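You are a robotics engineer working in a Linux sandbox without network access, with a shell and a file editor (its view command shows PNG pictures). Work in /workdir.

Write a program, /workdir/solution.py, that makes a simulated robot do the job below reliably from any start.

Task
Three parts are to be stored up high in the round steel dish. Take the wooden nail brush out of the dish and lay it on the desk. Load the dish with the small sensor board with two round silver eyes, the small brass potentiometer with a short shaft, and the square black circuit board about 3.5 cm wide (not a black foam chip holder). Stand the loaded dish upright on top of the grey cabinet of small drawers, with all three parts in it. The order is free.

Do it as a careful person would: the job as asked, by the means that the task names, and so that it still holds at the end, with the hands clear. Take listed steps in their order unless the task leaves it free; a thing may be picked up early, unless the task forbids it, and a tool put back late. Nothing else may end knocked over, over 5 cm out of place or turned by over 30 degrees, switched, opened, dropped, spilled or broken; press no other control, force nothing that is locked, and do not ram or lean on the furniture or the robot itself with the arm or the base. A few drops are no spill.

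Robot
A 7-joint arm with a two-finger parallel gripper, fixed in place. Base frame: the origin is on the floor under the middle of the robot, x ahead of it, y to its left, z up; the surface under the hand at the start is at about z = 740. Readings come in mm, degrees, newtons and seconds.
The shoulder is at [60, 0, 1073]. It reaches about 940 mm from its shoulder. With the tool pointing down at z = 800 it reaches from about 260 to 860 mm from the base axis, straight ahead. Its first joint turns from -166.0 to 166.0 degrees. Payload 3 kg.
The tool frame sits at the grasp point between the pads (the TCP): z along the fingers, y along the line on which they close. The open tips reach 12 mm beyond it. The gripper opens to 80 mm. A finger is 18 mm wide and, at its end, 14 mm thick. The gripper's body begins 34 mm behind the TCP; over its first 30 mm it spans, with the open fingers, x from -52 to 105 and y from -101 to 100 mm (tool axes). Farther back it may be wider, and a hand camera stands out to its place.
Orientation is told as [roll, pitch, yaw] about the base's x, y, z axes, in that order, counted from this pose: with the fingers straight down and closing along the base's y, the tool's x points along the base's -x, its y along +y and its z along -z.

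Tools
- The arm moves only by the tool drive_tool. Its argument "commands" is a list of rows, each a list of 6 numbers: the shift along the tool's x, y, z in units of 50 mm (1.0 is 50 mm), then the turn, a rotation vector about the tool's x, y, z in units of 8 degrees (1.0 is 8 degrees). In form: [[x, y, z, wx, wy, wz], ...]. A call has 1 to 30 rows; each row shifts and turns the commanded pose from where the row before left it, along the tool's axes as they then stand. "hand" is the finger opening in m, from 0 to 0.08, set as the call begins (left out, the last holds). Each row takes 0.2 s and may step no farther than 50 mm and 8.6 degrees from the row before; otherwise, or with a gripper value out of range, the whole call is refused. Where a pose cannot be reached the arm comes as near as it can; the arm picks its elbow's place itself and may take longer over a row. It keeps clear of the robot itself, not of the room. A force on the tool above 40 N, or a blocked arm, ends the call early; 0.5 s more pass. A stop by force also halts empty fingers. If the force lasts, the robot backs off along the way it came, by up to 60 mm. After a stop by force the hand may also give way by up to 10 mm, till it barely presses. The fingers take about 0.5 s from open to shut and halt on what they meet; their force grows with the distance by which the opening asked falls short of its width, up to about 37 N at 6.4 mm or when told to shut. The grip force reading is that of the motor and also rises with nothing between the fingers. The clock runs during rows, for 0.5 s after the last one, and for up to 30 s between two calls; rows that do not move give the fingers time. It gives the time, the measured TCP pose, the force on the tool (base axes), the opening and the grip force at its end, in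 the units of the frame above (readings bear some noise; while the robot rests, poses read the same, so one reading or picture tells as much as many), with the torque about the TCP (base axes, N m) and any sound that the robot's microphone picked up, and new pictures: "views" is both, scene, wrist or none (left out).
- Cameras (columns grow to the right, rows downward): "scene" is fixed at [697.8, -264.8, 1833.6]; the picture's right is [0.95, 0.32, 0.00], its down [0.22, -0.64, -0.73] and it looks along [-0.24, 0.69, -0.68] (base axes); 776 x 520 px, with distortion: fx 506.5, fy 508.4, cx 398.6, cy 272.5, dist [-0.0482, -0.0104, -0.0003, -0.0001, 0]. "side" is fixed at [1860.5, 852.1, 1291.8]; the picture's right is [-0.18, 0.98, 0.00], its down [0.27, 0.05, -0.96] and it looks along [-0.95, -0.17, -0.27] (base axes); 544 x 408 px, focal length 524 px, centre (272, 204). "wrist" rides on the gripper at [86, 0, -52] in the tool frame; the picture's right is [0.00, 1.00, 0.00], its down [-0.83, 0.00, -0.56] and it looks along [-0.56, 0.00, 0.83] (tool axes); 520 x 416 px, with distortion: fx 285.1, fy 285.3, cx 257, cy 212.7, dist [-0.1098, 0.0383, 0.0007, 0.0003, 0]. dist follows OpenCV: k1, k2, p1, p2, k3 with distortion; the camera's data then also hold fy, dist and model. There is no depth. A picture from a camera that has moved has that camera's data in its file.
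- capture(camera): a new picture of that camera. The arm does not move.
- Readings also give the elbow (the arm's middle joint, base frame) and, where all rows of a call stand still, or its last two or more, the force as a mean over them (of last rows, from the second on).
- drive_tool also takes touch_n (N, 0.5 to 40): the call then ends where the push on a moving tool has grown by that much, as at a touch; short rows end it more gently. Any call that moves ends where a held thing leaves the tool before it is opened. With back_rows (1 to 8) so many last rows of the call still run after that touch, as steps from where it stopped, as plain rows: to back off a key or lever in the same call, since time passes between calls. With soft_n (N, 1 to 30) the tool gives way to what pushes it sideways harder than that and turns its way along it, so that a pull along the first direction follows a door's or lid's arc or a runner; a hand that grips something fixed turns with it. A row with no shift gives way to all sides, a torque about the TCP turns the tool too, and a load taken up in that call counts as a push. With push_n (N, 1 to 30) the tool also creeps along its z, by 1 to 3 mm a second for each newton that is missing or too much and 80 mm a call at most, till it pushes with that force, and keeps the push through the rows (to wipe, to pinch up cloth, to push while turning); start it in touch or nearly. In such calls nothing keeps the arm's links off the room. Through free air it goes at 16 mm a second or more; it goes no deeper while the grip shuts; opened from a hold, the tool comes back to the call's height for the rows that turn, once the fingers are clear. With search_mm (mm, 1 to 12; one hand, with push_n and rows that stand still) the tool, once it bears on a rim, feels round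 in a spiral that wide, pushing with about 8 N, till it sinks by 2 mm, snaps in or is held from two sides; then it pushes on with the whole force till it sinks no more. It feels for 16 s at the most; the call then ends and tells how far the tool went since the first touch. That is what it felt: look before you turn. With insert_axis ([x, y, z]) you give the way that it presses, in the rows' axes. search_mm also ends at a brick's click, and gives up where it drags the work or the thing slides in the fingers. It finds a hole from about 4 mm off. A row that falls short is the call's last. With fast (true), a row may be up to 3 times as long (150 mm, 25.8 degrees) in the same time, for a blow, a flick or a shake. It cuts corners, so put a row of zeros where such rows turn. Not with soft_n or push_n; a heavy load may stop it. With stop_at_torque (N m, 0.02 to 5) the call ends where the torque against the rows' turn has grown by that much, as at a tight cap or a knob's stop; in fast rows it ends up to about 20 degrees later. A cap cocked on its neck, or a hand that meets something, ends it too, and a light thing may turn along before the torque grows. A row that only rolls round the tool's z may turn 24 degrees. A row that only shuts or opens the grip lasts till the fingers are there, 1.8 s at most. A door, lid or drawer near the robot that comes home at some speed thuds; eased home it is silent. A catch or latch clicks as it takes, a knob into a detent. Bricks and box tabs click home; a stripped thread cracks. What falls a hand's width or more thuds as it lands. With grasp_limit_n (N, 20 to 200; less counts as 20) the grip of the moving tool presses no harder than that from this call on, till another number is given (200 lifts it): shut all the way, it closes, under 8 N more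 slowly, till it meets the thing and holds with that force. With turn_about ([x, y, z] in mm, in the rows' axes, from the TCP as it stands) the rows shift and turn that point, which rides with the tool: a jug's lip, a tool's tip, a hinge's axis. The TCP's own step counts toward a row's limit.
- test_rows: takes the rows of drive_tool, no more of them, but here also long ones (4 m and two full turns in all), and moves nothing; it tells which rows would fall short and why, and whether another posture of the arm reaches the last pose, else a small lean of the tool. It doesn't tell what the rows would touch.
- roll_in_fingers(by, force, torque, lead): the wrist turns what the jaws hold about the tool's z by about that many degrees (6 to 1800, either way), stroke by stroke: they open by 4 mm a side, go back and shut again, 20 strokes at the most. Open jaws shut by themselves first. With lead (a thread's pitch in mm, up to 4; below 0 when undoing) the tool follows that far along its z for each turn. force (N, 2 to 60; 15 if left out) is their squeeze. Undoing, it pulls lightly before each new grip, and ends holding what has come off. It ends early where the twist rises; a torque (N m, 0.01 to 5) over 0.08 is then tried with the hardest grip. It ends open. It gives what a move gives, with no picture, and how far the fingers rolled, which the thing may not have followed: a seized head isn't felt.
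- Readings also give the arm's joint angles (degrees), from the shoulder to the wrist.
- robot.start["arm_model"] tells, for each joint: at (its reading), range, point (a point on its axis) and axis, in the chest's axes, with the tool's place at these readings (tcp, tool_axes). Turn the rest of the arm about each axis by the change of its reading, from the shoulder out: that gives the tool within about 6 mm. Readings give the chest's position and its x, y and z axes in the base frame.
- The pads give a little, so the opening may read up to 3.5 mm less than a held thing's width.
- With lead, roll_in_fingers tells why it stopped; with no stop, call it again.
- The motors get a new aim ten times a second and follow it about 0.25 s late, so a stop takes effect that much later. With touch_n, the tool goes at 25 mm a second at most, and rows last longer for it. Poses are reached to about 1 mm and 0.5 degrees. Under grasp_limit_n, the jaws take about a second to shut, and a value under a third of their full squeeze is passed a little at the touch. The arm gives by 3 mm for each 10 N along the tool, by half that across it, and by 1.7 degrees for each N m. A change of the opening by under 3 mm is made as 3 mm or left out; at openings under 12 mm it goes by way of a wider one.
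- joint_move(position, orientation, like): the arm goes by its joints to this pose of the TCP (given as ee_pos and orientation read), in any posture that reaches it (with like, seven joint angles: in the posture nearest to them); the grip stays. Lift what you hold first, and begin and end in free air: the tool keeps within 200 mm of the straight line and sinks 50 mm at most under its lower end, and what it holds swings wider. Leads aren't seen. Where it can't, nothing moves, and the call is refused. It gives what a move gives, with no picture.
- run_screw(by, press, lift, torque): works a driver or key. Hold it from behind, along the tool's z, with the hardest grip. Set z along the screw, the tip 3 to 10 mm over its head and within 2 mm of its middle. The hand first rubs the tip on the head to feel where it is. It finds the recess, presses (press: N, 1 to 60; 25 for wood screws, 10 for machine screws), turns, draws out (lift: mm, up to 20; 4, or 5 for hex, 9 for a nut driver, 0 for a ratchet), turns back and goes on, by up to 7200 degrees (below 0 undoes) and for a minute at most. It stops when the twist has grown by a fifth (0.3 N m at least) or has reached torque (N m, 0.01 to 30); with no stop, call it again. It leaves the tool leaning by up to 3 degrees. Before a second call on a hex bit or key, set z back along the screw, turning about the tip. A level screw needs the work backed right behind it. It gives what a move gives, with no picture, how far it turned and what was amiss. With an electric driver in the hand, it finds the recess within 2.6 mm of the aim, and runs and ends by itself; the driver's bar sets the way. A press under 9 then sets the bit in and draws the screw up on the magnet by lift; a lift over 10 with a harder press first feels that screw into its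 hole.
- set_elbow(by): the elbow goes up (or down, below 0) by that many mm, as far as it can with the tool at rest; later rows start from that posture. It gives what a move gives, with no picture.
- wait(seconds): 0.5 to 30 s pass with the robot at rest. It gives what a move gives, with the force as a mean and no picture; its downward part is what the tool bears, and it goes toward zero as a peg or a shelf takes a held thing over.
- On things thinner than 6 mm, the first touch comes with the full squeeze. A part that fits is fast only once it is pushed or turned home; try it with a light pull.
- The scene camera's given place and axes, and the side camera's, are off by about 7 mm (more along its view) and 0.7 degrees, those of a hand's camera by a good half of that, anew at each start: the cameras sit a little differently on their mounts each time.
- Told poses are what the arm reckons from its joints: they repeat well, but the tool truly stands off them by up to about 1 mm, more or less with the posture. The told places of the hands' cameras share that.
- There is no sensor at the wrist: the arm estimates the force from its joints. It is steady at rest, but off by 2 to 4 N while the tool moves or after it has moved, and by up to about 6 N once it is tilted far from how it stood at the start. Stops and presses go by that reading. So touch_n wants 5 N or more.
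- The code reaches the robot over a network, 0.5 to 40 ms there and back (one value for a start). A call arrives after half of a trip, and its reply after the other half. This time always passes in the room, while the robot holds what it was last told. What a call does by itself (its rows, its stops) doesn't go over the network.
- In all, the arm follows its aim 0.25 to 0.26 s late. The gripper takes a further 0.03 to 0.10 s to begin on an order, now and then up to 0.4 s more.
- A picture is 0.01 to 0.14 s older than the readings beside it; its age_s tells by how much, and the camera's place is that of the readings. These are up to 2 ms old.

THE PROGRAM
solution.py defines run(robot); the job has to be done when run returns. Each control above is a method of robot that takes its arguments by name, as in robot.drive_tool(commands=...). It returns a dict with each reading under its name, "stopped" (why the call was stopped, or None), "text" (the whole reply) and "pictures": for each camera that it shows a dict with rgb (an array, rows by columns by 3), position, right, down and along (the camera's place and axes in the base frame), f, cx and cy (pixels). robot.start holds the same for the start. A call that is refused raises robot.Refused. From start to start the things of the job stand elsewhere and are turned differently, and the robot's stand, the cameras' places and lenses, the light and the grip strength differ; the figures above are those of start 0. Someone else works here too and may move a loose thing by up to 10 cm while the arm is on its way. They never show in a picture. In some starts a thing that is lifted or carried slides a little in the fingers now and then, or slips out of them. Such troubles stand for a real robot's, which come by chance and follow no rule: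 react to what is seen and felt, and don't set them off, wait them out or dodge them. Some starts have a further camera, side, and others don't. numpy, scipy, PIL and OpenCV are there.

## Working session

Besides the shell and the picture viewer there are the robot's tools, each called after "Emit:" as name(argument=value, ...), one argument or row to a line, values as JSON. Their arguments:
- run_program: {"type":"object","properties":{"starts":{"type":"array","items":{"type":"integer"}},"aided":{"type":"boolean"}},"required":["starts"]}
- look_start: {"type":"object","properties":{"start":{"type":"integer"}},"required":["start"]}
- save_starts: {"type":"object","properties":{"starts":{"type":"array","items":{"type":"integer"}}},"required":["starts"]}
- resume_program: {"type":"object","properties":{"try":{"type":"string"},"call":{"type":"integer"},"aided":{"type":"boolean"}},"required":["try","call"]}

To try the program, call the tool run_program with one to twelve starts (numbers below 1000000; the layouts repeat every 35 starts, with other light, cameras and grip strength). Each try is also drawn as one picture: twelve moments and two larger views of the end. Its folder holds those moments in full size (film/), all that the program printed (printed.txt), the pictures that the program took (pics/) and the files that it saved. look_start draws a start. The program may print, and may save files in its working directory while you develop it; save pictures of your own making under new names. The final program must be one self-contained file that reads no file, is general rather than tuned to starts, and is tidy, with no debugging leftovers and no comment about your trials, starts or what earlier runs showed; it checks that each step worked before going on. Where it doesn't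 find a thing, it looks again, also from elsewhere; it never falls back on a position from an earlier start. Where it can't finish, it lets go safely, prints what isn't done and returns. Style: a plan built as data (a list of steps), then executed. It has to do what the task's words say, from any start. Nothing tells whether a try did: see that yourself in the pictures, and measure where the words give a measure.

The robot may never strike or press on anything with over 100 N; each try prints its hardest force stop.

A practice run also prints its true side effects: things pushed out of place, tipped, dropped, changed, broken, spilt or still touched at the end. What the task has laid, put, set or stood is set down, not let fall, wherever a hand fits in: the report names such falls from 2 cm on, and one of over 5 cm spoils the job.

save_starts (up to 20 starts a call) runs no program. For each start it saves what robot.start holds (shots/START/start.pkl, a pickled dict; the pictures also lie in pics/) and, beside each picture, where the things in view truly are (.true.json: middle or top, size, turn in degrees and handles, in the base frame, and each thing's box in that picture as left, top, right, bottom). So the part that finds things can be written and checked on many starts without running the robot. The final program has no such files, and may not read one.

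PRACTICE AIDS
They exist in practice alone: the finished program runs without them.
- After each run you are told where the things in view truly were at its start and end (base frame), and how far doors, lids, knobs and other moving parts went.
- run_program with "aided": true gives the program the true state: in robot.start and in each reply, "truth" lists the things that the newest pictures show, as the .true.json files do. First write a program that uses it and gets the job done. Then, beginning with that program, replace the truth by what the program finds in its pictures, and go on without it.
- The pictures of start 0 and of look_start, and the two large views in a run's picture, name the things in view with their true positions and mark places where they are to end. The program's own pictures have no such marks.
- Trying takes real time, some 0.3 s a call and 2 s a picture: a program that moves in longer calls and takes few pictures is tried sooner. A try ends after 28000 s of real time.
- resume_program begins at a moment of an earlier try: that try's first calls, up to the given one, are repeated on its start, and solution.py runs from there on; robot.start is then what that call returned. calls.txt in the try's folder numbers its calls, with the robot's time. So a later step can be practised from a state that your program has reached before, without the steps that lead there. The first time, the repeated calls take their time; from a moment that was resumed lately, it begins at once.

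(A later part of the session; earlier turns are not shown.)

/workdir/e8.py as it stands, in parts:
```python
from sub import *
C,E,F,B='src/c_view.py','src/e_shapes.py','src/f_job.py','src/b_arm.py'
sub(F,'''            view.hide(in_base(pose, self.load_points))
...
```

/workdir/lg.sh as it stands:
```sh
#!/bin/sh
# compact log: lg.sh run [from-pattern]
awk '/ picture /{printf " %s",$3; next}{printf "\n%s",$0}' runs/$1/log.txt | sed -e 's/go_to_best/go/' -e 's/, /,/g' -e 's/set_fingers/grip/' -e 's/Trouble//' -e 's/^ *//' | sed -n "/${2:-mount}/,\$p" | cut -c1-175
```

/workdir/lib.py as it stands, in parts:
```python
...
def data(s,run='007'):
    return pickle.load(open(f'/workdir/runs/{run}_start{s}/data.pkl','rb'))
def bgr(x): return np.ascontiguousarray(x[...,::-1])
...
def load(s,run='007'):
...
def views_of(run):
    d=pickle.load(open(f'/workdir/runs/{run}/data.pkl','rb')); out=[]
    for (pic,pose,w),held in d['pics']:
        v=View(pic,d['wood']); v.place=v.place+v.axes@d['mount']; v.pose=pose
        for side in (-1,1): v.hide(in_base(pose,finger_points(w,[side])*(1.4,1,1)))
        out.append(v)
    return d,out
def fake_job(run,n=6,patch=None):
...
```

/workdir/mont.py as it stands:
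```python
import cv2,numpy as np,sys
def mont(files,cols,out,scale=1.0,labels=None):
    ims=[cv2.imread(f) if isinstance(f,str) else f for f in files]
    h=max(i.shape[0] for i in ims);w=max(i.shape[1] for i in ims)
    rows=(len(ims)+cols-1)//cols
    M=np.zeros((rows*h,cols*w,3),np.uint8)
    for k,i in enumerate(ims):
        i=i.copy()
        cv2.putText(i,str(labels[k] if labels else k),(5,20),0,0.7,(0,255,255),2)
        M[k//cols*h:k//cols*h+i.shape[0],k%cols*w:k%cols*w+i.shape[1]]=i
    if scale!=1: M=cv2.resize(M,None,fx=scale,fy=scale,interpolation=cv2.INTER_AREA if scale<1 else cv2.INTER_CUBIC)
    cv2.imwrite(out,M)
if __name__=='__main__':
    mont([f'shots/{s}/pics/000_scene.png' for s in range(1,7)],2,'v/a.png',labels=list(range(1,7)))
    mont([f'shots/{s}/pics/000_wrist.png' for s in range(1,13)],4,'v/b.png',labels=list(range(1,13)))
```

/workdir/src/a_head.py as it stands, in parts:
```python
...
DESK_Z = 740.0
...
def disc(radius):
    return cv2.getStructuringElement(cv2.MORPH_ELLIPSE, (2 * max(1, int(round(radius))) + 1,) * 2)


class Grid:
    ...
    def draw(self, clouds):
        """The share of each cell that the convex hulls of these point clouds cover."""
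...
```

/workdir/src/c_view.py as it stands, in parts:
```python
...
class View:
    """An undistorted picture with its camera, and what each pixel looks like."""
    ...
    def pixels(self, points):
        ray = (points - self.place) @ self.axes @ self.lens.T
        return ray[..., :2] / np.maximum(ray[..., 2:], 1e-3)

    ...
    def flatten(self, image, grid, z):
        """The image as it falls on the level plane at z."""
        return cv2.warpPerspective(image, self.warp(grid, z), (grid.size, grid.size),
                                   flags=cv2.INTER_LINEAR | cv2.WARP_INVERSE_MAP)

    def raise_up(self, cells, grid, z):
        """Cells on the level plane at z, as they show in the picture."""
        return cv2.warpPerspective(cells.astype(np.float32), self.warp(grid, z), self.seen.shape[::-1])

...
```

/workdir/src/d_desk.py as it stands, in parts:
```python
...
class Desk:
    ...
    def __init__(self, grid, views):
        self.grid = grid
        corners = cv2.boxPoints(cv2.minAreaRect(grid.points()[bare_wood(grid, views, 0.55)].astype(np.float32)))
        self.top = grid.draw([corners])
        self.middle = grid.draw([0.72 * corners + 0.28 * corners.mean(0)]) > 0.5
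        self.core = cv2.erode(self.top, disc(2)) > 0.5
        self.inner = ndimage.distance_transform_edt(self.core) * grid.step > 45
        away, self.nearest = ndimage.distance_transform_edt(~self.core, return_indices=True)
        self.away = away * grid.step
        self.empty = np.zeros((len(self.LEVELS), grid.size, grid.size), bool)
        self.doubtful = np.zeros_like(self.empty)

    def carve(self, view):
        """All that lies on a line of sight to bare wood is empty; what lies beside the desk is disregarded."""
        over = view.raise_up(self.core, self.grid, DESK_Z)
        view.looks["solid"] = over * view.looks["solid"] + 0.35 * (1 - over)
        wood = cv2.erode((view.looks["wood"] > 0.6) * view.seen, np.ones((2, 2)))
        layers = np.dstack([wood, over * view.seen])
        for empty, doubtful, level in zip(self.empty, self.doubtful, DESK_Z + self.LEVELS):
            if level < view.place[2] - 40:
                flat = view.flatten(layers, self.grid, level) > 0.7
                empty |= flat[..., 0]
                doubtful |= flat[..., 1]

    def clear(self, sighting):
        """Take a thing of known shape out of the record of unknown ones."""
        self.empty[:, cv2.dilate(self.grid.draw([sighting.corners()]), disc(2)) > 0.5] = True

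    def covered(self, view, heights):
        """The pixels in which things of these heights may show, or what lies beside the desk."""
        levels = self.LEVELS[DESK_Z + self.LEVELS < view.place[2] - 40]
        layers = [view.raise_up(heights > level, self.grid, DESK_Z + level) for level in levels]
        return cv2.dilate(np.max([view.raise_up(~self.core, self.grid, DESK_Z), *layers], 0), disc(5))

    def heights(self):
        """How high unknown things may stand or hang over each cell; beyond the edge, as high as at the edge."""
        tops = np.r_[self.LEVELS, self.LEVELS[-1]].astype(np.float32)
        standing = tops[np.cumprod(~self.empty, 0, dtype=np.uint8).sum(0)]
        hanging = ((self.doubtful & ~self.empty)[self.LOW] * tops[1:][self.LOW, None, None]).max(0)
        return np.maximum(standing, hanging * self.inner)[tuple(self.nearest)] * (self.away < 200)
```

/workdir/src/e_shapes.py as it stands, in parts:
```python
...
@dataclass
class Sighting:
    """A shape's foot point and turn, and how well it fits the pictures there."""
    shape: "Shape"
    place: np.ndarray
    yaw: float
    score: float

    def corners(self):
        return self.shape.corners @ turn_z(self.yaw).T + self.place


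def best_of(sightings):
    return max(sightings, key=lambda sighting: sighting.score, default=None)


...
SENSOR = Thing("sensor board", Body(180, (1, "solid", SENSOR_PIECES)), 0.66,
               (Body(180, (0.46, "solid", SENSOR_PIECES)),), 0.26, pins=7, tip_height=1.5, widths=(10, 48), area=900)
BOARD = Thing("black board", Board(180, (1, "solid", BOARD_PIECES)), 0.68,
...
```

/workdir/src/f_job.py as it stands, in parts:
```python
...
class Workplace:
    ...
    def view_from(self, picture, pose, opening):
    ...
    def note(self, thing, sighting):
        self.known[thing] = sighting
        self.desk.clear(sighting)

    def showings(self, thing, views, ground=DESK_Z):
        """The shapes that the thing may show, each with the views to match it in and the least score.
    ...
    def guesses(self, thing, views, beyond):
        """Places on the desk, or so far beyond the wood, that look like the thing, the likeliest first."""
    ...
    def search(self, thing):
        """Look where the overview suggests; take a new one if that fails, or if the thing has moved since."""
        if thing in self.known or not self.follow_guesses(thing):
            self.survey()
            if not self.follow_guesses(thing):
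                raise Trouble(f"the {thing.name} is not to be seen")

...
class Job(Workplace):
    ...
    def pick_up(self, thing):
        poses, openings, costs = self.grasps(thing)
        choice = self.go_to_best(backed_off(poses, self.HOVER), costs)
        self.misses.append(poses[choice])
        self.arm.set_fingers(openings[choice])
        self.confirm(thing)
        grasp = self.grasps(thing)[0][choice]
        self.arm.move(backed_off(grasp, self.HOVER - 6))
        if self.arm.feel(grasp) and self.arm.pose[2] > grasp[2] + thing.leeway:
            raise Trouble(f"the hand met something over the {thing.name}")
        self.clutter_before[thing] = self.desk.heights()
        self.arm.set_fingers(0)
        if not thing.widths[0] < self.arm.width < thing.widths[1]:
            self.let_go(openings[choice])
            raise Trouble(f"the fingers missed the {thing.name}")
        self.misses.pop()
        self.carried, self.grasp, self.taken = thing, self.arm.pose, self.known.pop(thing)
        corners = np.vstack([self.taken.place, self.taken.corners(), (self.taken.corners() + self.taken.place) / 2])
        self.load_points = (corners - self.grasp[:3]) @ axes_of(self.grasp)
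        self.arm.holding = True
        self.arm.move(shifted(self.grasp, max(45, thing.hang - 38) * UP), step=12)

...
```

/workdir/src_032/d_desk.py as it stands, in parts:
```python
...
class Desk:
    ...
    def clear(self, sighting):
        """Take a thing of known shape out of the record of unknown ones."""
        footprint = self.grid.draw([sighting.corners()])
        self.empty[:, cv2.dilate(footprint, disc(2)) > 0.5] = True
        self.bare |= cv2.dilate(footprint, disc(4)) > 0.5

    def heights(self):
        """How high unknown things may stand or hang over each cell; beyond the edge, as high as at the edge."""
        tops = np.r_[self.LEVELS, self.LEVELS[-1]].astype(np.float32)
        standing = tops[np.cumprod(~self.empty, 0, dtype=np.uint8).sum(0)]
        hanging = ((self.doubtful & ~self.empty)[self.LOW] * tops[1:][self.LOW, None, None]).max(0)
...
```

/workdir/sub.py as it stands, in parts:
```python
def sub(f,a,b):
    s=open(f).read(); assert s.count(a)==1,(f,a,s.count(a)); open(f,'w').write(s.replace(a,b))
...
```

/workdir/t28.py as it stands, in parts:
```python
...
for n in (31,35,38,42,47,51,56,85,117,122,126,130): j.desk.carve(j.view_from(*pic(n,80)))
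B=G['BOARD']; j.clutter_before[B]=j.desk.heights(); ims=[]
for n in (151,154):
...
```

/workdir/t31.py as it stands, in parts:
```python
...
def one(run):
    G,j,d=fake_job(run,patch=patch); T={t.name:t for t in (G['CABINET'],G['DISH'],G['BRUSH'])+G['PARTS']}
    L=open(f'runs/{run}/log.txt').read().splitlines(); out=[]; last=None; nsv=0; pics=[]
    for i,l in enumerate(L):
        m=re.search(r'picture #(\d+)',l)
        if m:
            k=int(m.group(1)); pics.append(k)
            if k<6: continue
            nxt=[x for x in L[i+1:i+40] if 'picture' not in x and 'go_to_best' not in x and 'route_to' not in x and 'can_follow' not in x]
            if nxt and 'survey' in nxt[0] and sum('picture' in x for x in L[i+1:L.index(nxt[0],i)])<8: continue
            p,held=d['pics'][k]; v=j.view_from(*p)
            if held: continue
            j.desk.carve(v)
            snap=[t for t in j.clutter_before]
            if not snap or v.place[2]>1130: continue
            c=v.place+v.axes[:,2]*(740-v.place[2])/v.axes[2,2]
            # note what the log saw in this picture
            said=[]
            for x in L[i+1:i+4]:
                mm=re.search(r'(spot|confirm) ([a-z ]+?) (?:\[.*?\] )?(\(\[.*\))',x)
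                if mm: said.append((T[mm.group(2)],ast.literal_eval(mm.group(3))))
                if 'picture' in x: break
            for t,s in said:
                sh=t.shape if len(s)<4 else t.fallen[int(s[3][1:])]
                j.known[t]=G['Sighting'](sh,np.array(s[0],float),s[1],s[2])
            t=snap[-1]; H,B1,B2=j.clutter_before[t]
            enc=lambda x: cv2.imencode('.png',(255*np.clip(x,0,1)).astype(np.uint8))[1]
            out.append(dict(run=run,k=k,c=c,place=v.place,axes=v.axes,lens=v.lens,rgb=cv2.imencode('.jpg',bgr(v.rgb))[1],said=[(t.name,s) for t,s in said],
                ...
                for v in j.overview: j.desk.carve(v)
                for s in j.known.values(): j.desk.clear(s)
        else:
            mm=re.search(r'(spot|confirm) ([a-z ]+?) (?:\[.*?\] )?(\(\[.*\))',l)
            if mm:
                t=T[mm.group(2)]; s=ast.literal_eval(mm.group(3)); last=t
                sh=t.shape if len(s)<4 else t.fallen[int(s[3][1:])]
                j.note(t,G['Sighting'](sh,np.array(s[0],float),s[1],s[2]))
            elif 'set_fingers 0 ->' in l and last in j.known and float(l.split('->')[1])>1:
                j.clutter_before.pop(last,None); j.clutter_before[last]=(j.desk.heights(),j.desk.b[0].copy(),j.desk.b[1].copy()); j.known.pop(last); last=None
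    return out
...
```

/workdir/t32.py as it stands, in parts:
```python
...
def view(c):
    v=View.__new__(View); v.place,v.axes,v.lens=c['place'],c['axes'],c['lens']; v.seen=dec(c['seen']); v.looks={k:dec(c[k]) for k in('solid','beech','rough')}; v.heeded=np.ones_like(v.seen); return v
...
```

```bash
cd /workdir && ./lg.sh 034_start120 "guesses black board" | grep -v "route_to\|contents\|spot dish\|RAISED\| grip" | sed -n 5,50p | cut -c1-120; echo; ./lg.sh 034_start105 "SABOTAGE drop sensor" | grep -v "route_to\|contents" | head -12 | cut -c1-130; echo;  ./lg.sh 034_start127 "SABOTAGE drop pot" | grep -v "contents" | head -16 | cut -c1-170;  ./lg.sh 034_start127 "SABOTAGE drop pot" | grep "potentiometer (\|potentiometer \[.*(\|feel\|grip" | cut -c1-130
```

```text
361.4 spot black board None
364.7 go [654,630,925,0,24,227] cost 1.5 q [-121,-63,156,52,26,45,-190] #36
364.7 spot black board None
368.6 go [608,627,1066,0,30,209] cost 2.0 q [-112,-44,154,69,10,43,-162] #37
368.6 spot black board None
373.8 go [613,328,873,0,24,171] cost 0.6 q [-119,-30,150,120,-9,16,-126] #38
373.8 spot black board ([677,318,740],84,0.88)
379.9 go [676,319,805,0,0,84] cost 0.0 q [-131,-49,154,90,27,47,-72]
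381.1 confirm black board [-1.3,-0.7,0.0] ([675,317,740],84,0.86)
388.9 feel True at [676.2,317.9,752.3] aim [675.3,317.2,747.0] F [-0.6,-0.5,0.9] w 49.8
399.1 STOP drive_tool {} | stopped in row 24: the held thing left the tool; the commanded pose is now the measured on | 
404.5 go [261,488,872,0,24,83] cost 0.2 q [-80,-29,147,113,10,66,-22] #40
404.5 spot black board ([272,451,740],153,0.33,'F0')
409.8 go [280,459,806,0,5,48] cost 6.4 q [-97,-24,162,131,17,32,4]
411.4 confirm black board [3.3,4.0,0.0] ([276,455,740],155,0.51)
417.3 feel True at [275.3,456.0,794.8] aim [272.6,459.0,747.7] F [-0.3,-0.7,4.4] w 56.1
423.1 go [333,428,832,0,24,-25] cost 1.5 q [-99,-24,152,128,50,48,39] #42
423.1 spot black board ([270,453,740],62,0.32,'F0')
438.2 go [270,453,805,0,0,227] cost 7.7 q [-90,-23,158,136,21,24,-177]
439.5 confirm black board [-2.7,-3.3,0.0] ([268,449,740],63,0.57)
446.7 feel True at [267.6,449.0,768.3] aim [274.1,446.1,749.4] F [-1.2,-0.4,1.5] w 64.0
452.5 go [197,482,866,0,30,156] cost 1.1 q [-75,-18,157,131,-31,46,-50] #44
452.5 spot black board ([274,451,740],62,0.32,'F0')
458.8 go [280,473,805,0,15,76] cost 9.9 q [-97,-29,163,121,8,46,-16]
460.1 confirm black board [-1.3,4.0,0.0] ([272,455,740],62,0.5)
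466.1 feel True at [267.4,438.6,768.0] aim [269.5,443.7,748.9] F [-1.6,-0.9,1.7] w 56.9
472.5 go [324,512,866,0,30,47] cost 1.2 q [-99,-40,155,94,20,81,1] #46
472.5 spot black board ([270,449,740],63,0.31,'F0')
476.5 go [274,454,805,0,5,48] cost 13.9 q [-85,-26,152,132,26,33,-3]
483.0 go [306,487,879,0,18,47] cost 0.8 q [-94,-26,154,113,18,62,3] #48
483.0 spot black board ([272,451,740],63,0.25,'F0')
489.3 go [272,452,804,0,0,138] cost 16.0 q [-86,-24,154,136,27,24,-93]
490.6 confirm black board [-2.0,5.3,0.0] ([270,457,740],69,0.58)
496.4 feel True at [269.4,457.7,767.8] aim [267.7,461.0,748.4] F [-0.2,-0.3,2.0] w 55.9
506.1 go [239,512,831,0,24,119] cost 1.6 q [-84,-31,158,115,-7,54,-39] #50
506.1 spot black board ([272,451,740],63,0.27,'F0')
512.8 go [284,454,806,0,5,18] cost 16.5 q [-82,-27,148,131,34,33,20]
514.2 confirm black board [-2.6,11.9,0.0] ([270,463,740],53,0.29)
524.1 feel True at [252.4,440.2,795.7] aim [262.0,452.5,749.4] F [-2.1,-0.8,4.9] w 63.0
532.7 go [211,429,925,0,24,210] cost 1.5 q [-86,5,155,152,-53,21,-92] #52
532.7 spot black board ([272,454,740],63,0.25,'F0')
540.0 go [277,477,805,0,15,78] cost 16.8 q [-93,-30,159,120,10,47,-19]
541.2 confirm black board [0.7,0.7,0.0] ([273,455,740],63,0.39)
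547.4 feel True at [269.2,438.4,768.1] aim [270.6,442.9,748.9] F [-0.6,-1.0,1.5] w 63.0
cpu 137

221.7 SABOTAGE drop sensor board [287,272,809,25,13,115]
225.2 go [246,324,933,0,24,122] cost 1.5 q [50,-9,17,150,-21,54,-41] #23
225.2 spot sensor board None
228.6 go [245,327,1001,0,24,122] cost 1.0 q [52,-17,17,146,-16,65,-46] #24
228.6 spot sensor board None
233.9 go [236,379,986,0,-6,161] cost 0.4 q [63,-15,0,148,8,48,-103] #25
233.9 spot dish ([201,390,740],0,0.78)
239.8 go [-51,457,1127,0,24,88] cost 0.3 q [69,0,32,108,5,96,12] #26
245.0 go [-104,681,1133,0,18,173] cost 0.8 q [87,40,38,58,-38,99,-56] #27
249.3 go [107,580,1128,0,24,101] cost 0.5 q [66,23,28,79,-14,105,-8] #28
254.0 go [219,714,1128,0,24,180] cost 0.8 q [72,33,17,66,-34,82,-88] #29
261.8 go [382,558,1128,0,24,44] cost 0.3 q [57,38,1,52,5,113,15] #30

333.8 SABOTAGE drop potentiometer [400,276,809,9,15,75]
336.5 go [415,336,916,0,24,75] cost 1.5 q [47,14,1,122,-12,66,-20] #31
336.5 spot potentiometer None
339.0 go [409,314,994,0,18,75] cost 0.8 q [44,1,1,127,-9,68,-25] #32
339.0 spot potentiometer None
343.3 go [183,346,966,0,6,70] cost 0.1 q [60,-19,11,155,4,51,-3] #33
343.3 spot dish ([199,391,740],0,0.79)
347.4 go [-60,480,1129,0,24,89] cost 0.3 q [73,4,29,103,4,96,14] #34
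352.4 go [-124,671,1133,0,18,175] cost 0.8 q [97,35,22,60,-28,96,-60] #35
356.6 go [148,653,1135,0,12,100] cost 1.3 q [78,28,7,68,-7,95,-15] #36
360.6 go [129,421,1128,0,24,161] cost 0.2 q [79,-19,10,131,-20,77,-66] #37
365.4 go [359,628,1132,0,6,45] cost 1.7 q [65,32,-1,62,3,91,18] #38
365.4 route_to via [[359,628,1132],[513,560,1132]]
372.2 go [547,602,1128,0,24,154] cost 2.4 q [57,48,1,42,-25,88,-96] #39
377.0 go [491,443,1127,0,24,62] cost 0.5 q [52,30,-7,66,-3,107,-16] #40
380.2 go [696,414,1127,0,24,136] cost 0.8 q [40,41,-1,53,-24,84,-95] #41
389.0 spot potentiometer ([354,748,740],341,0.28,'F0')
1043.4 spot potentiometer ([439,581,740],65,0.32,'F0')
1053.4 grip 44 -> 43.7 #156
1053.4 confirm potentiometer [1.4,0.6,0.0] ([440,582,740],62,0.27,'F0')
1061.5 feel False at [442.5,592.0,760.1] aim [442.0,590.4,756.4] F [-1.0,0.1,4.7] w 43.7
1063.1 grip 0 -> 0.0
1065.8 grip 44 -> 44.3
```

```bash
cd /workdir && cat > t23.py <<'E'
from lib import *
ims=[]
for run,L in (('034_start120',((40,(271,450)),(41,(271,450)),(42,(271,450)))),('034_start105',((23,(278,263)),(24,(278,263)))),('034_start127',((42,(354,748)),(43,(354,748)),(155,(439,581)),(156,(439,581))))):
    d,vs=views_of(run)
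    for k,p in L:
        v=vs[k]; im=bgr(v.rgb); x,y=v.pixels(np.array([*p,744.])); cv2.circle(im,(int(x),int(y)),2,(0,0,255),-1); ims.append(im)
mont(ims,3,'v/a.png',1)
E
python3 t23.py; grep -A14 "#41$" runs/034_start127/log.txt | cut -c1-220
```

```text
 380.2 picture #41
 380.2 survey mount [2.5, 3.2, 3.6]
 380.2 guesses potentiometer [[350, 748], [342, 778], [736, 532], [736, 574]]
 389.0 go_to_best [364, 692, 921, 0, -18, 105] cost 5.4 q [54, 40, 12, 87, 6, 40, -46]
 389.0 picture #42
 389.0 spot potentiometer ([354, 748, 740], 341, 0.28, 'F0')
 393.8 STOP drive_tool {} | stopped in row 14: the force on the tool passed its limit at 40 N (the readings are from a | 
 393.8 move RAISED Trouble('the arm met something on its way') [344, 739, 830, 2, -15, 17] [85, 59, -21, 69, 9, 44, 52] stopped in row 14: the force on the tool passed its limit at 40 N (the readings are from after the s
 393.8 go_to_best RAISED Trouble('the arm met something on its way') [344, 739, 830, 2, -15, 17] [85, 59, -21, 69, 9, 44, 52] stopped in row 14: the force on the tool passed its limit at 40 N (the readings are from after
 395.7 route_to via [[275, 560, 988], [279, 558, 988]]
 410.4 go_to_best [324, 672, 908, 0, 30, 249] cost 5.5 q [62, 33, 6, 109, -12, 8, -171]
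 410.4 picture #43
 410.4 spot potentiometer None
 410.4 route_to via [[280, 558, 1066], [279, 558, 1066]]
 417.2 go_to_best [327, 683, 1066, 0, 24, 248] cost 1.4 q [60, 22, 10, 98, -6, 36, -176]bash: 10761 Killed                     python3 t23.py
```

View /workdir/v/a.png

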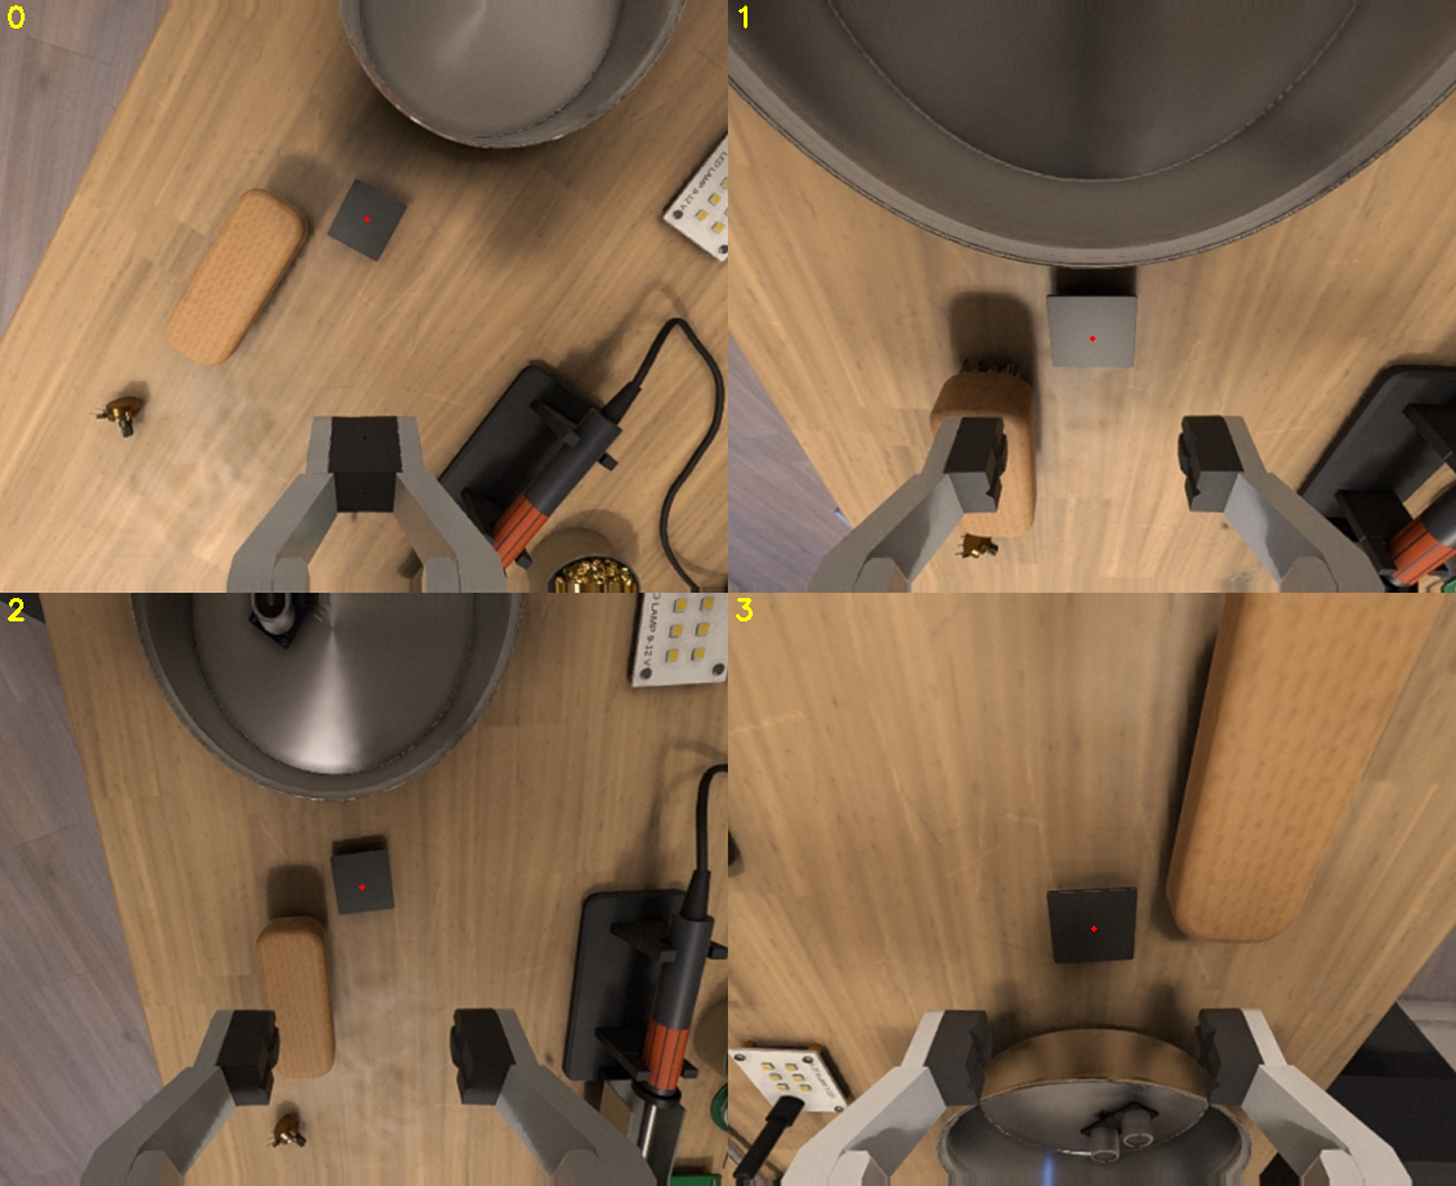

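```bash
cd /workdir && cat >> lib.py <<'E'
def some_views(run,ks):
    d=pickle.load(open(f'/workdir/runs/{run}/data.pkl','rb')); out={}
    for k in ks:
        (pic,pose,w),held=d['pics'][k]; v=View(pic,d['wood']); v.place=v.place+v.axes@d['mount']; v.pose=pose; out[k]=v
    return out
E
cat > t23.py <<'E'
from lib import *
ims=[]
for run,L in (('034_start120',((40,(271,450)),(41,(271,450)),(42,(271,450)))),('034_start105',((23,(278,263)),(24,(278,263)))),('034_start127',((42,(354,748)),(155,(439,581)),(156,(439,581))))):
    vs=some_views(run,[k for k,_ in L])
    for k,p in L:
        v=vs[k]; im=bgr(v.rgb); x,y=v.pixels(np.array([*p,744.])); cv2.circle(im,(int(x),int(y)),2,(0,0,255),-1); ims.append(im)
mont(ims,3,'v/a.png',1)
E
python3 t23.py
```

```text
(no output)
```

View /workdir/v/a.png

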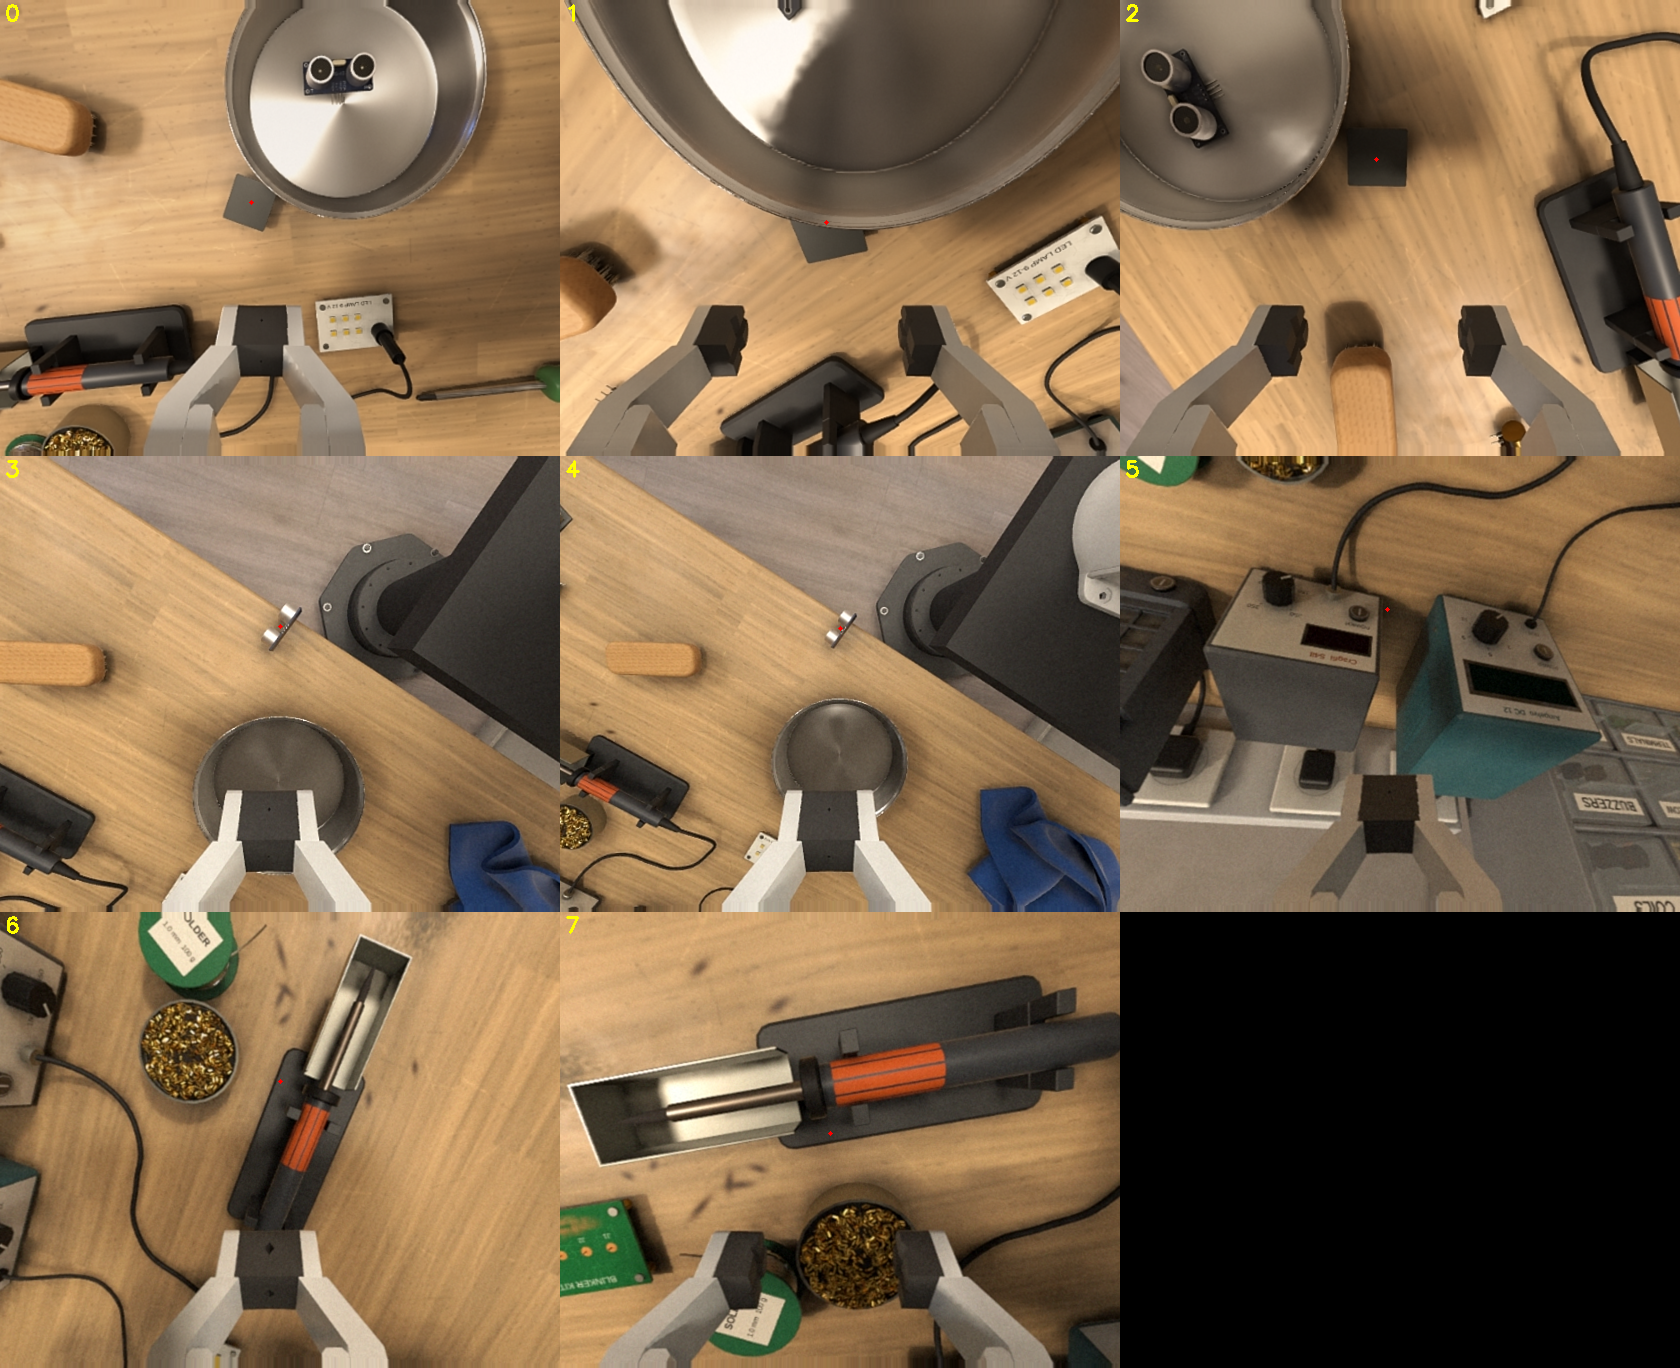

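```bash
cd /workdir && grep -n "dish" runs/034_start120/log.txt | tail -3 | cut -c1-120; cat > t26.py <<'E'
from sub import sub
F='src/f_job.py'; E='src/e_shapes.py'; D='src/d_desk.py'
sub(D,'''        self.doubtful = np.zeros_like(self.empty)
''','''        self.doubtful, self.votes_for_bare = np.zeros_like(self.empty), np.zeros_like(self.top)
''')
sub(D,'''        layers = np.dstack([wood, over * view.seen])
''','''        self.votes_for_bare += view.flatten(wood - 0.6 * view.seen, self.grid, DESK_Z + 4)
        layers = np.dstack([wood, over * view.seen])
''')
sub(D,'''        self.empty[:, cv2.dilate(self.grid.draw([sighting.corners()]), disc(2)) > 0.5] = True
''','''        footprint = self.grid.draw([sighting.corners()])
        self.empty[:, cv2.dilate(footprint, disc(2)) > 0.5] = True
        self.votes_for_bare[cv2.dilate(footprint, disc(4)) > 0.5] = 1

    def clutter(self):
        """The heights of unknown things, counting also flat ones that a single picture has missed."""
        return np.maximum(self.heights(), 8 * (self.core & (self.votes_for_bare < 0)))
''')
sub(D,'''        return cv2.dilate(np.max([view.raise_up(~self.core, self.grid, DESK_Z), *layers], 0), disc(5))
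''','''        return np.maximum(cv2.dilate(np.max(layers, 0), disc(5)), view.raise_up(self.away > 8, self.grid, DESK_Z))
''')
sub(F,'self.clutter_before[thing] = self.desk.heights()','self.clutter_before[thing] = self.desk.clutter()')
sub(E,'SENSOR_PIECES)),), 0.26,','SENSOR_PIECES)),), 0.23,')
E
python3 t26.py; sed -i 's/j.clutter_before\[B\]=j.desk.heights()/j.clutter_before[B]=j.desk.clutter()/' t28.py; python3 t28.py | sed -n 2,4p
cat > replay.py <<'E'
import re,ast
from lib import *
def replay(run,ks,fn):
    """Rebuild the job's knowledge from the log; call fn(G,j,k,view) at the pictures ks (None = all)."""
    G,j,d=fake_job(run); T={t.name:t for t in (G['CABINET'],G['DISH'],G['BRUSH'])+G['PARTS']}
    L=open(f'runs/{run}/log.txt').read().splitlines(); last=None; nsv=0; pics=[]; insv=set()
    for l in L:
        m=re.search(r'picture #(\d+)',l)
        if m: pics.append(int(m.group(1)))
        elif 'survey mount' in l: insv|=set(pics[-8:])
    pics=[]
    for l in L:
        m=re.search(r'picture #(\d+)',l); mm=re.search(r'(spot|confirm) ([a-z ]+?) (?:\[.*?\] )?(\(\[.*\))',l)
        if m:
            k=int(m.group(1)); pics.append(k)
            if ks is not None and k>max(ks): break
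            p,held=d['pics'][k]
            if k in insv or held: continue
            v=j.view_from(*p); j.desk.carve(v); j.recent=[v]
            if ks is None or k in ks: fn(G,j,k,v)
        elif 'survey mount' in l:
            nsv+=1
            if nsv>1:
                j.overview=[j.view_from(*d['pics'][k][0]) for k in pics[-8:]]; j.desk=G['Desk'](j.grid,j.overview)
                for v in j.overview: j.desk.carve(v)
                for s in j.known.values(): j.desk.clear(s)
                if ks is None or pics[-1] in ks: fn(G,j,pics[-1],None)
        elif mm:
            t=T[mm.group(2)]; s=ast.literal_eval(mm.group(3)); last=t
            j.note(t,G['Sighting'](t.shape if len(s)<4 else t.fallen[int(s[3][1:])],np.array(s[0],float),s[1],s[2]))
        elif 'set_fingers 0 ->' in l and last in j.known and float(l.split('->')[1])>1:
            j.clutter_before.pop(last,None); j.clutter_before[last]=j.desk.clutter(); j.known.pop(last); last=None
E
cat > t35.py <<'E'
from replay import *
ims=[]
def mk(name,near):
    def fn(G,j,k,v):
        t=G[name]
        if v is None: print(k,'guesses',[p[:2].round() for p in j.guesses(t,j.overview,12)]); return
        sh,shown,least=list(j.showings(t,[v]))[1]; s=best_of(sh.search(shown,np.array([*near[k],740.]),130,0.1))
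        print(name,k,s and (s.place.round(),round(s.yaw),round(s.score,2)))
        im=(bgr(v.rgb)*(0.45+0.55*shown[0].heeded[...,None])).astype(np.uint8)
        if s: cv2.polylines(im,[cv2.convexHull(v.pixels(s.corners()).astype(np.int32))],True,(0,255,0),1)
        ims.append(im)
    return list(near),fn
replay('034_start127',*mk('POT',{41:0,42:(350,748),155:(439,581)}))
replay('034_start105',*mk('SENSOR',{23:(287,272),24:(287,272)}))
replay('034_start120',*mk('BOARD',{40:(271,450),42:(271,450)}))
mont(ims,3,'v/a.png',1)
E
python3 t35.py
```

```text
74: 183.4 spot dish ([201, 392, 740], -1, 0.78)
131: 335.3 confirm dish [3.0, 0.0, 0.0] ([204, 392, 740], -18, 0.61)
136: 349.9 spot dish ([202, 390, 740], 0, 0.8)
(array([492.6556349, 513.3443651, 740.       ]), np.float64(137.04), 0.28256452083587646) 0.7293431758880615
(array([490.6556349, 510.6556349, 740.       ]), np.float64(144.0), 0.26165732741355896) 0.8864285945892334
[array([744., 676., 740.]), array([488., 510., 740.]), array([ 80., 622., 740.]), array([264., 546., 740.])] 1.5710837841033936
41 guesses [array([736., 532.]), array([736., 574.]), array([822., 530.]), array([812., 574.])]
POT 42 (array([245., 685., 740.]), 184, 0.11)
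POT 155 None
SENSOR 23 (array([276., 261., 740.]), 163, 0.18)
SENSOR 24 (array([276., 261., 740.]), 163, 0.18)
BOARD 40 (array([272., 451., 740.]), 62, 0.34)
BOARD 42 (array([270., 453., 740.]), 62, 0.33)
```

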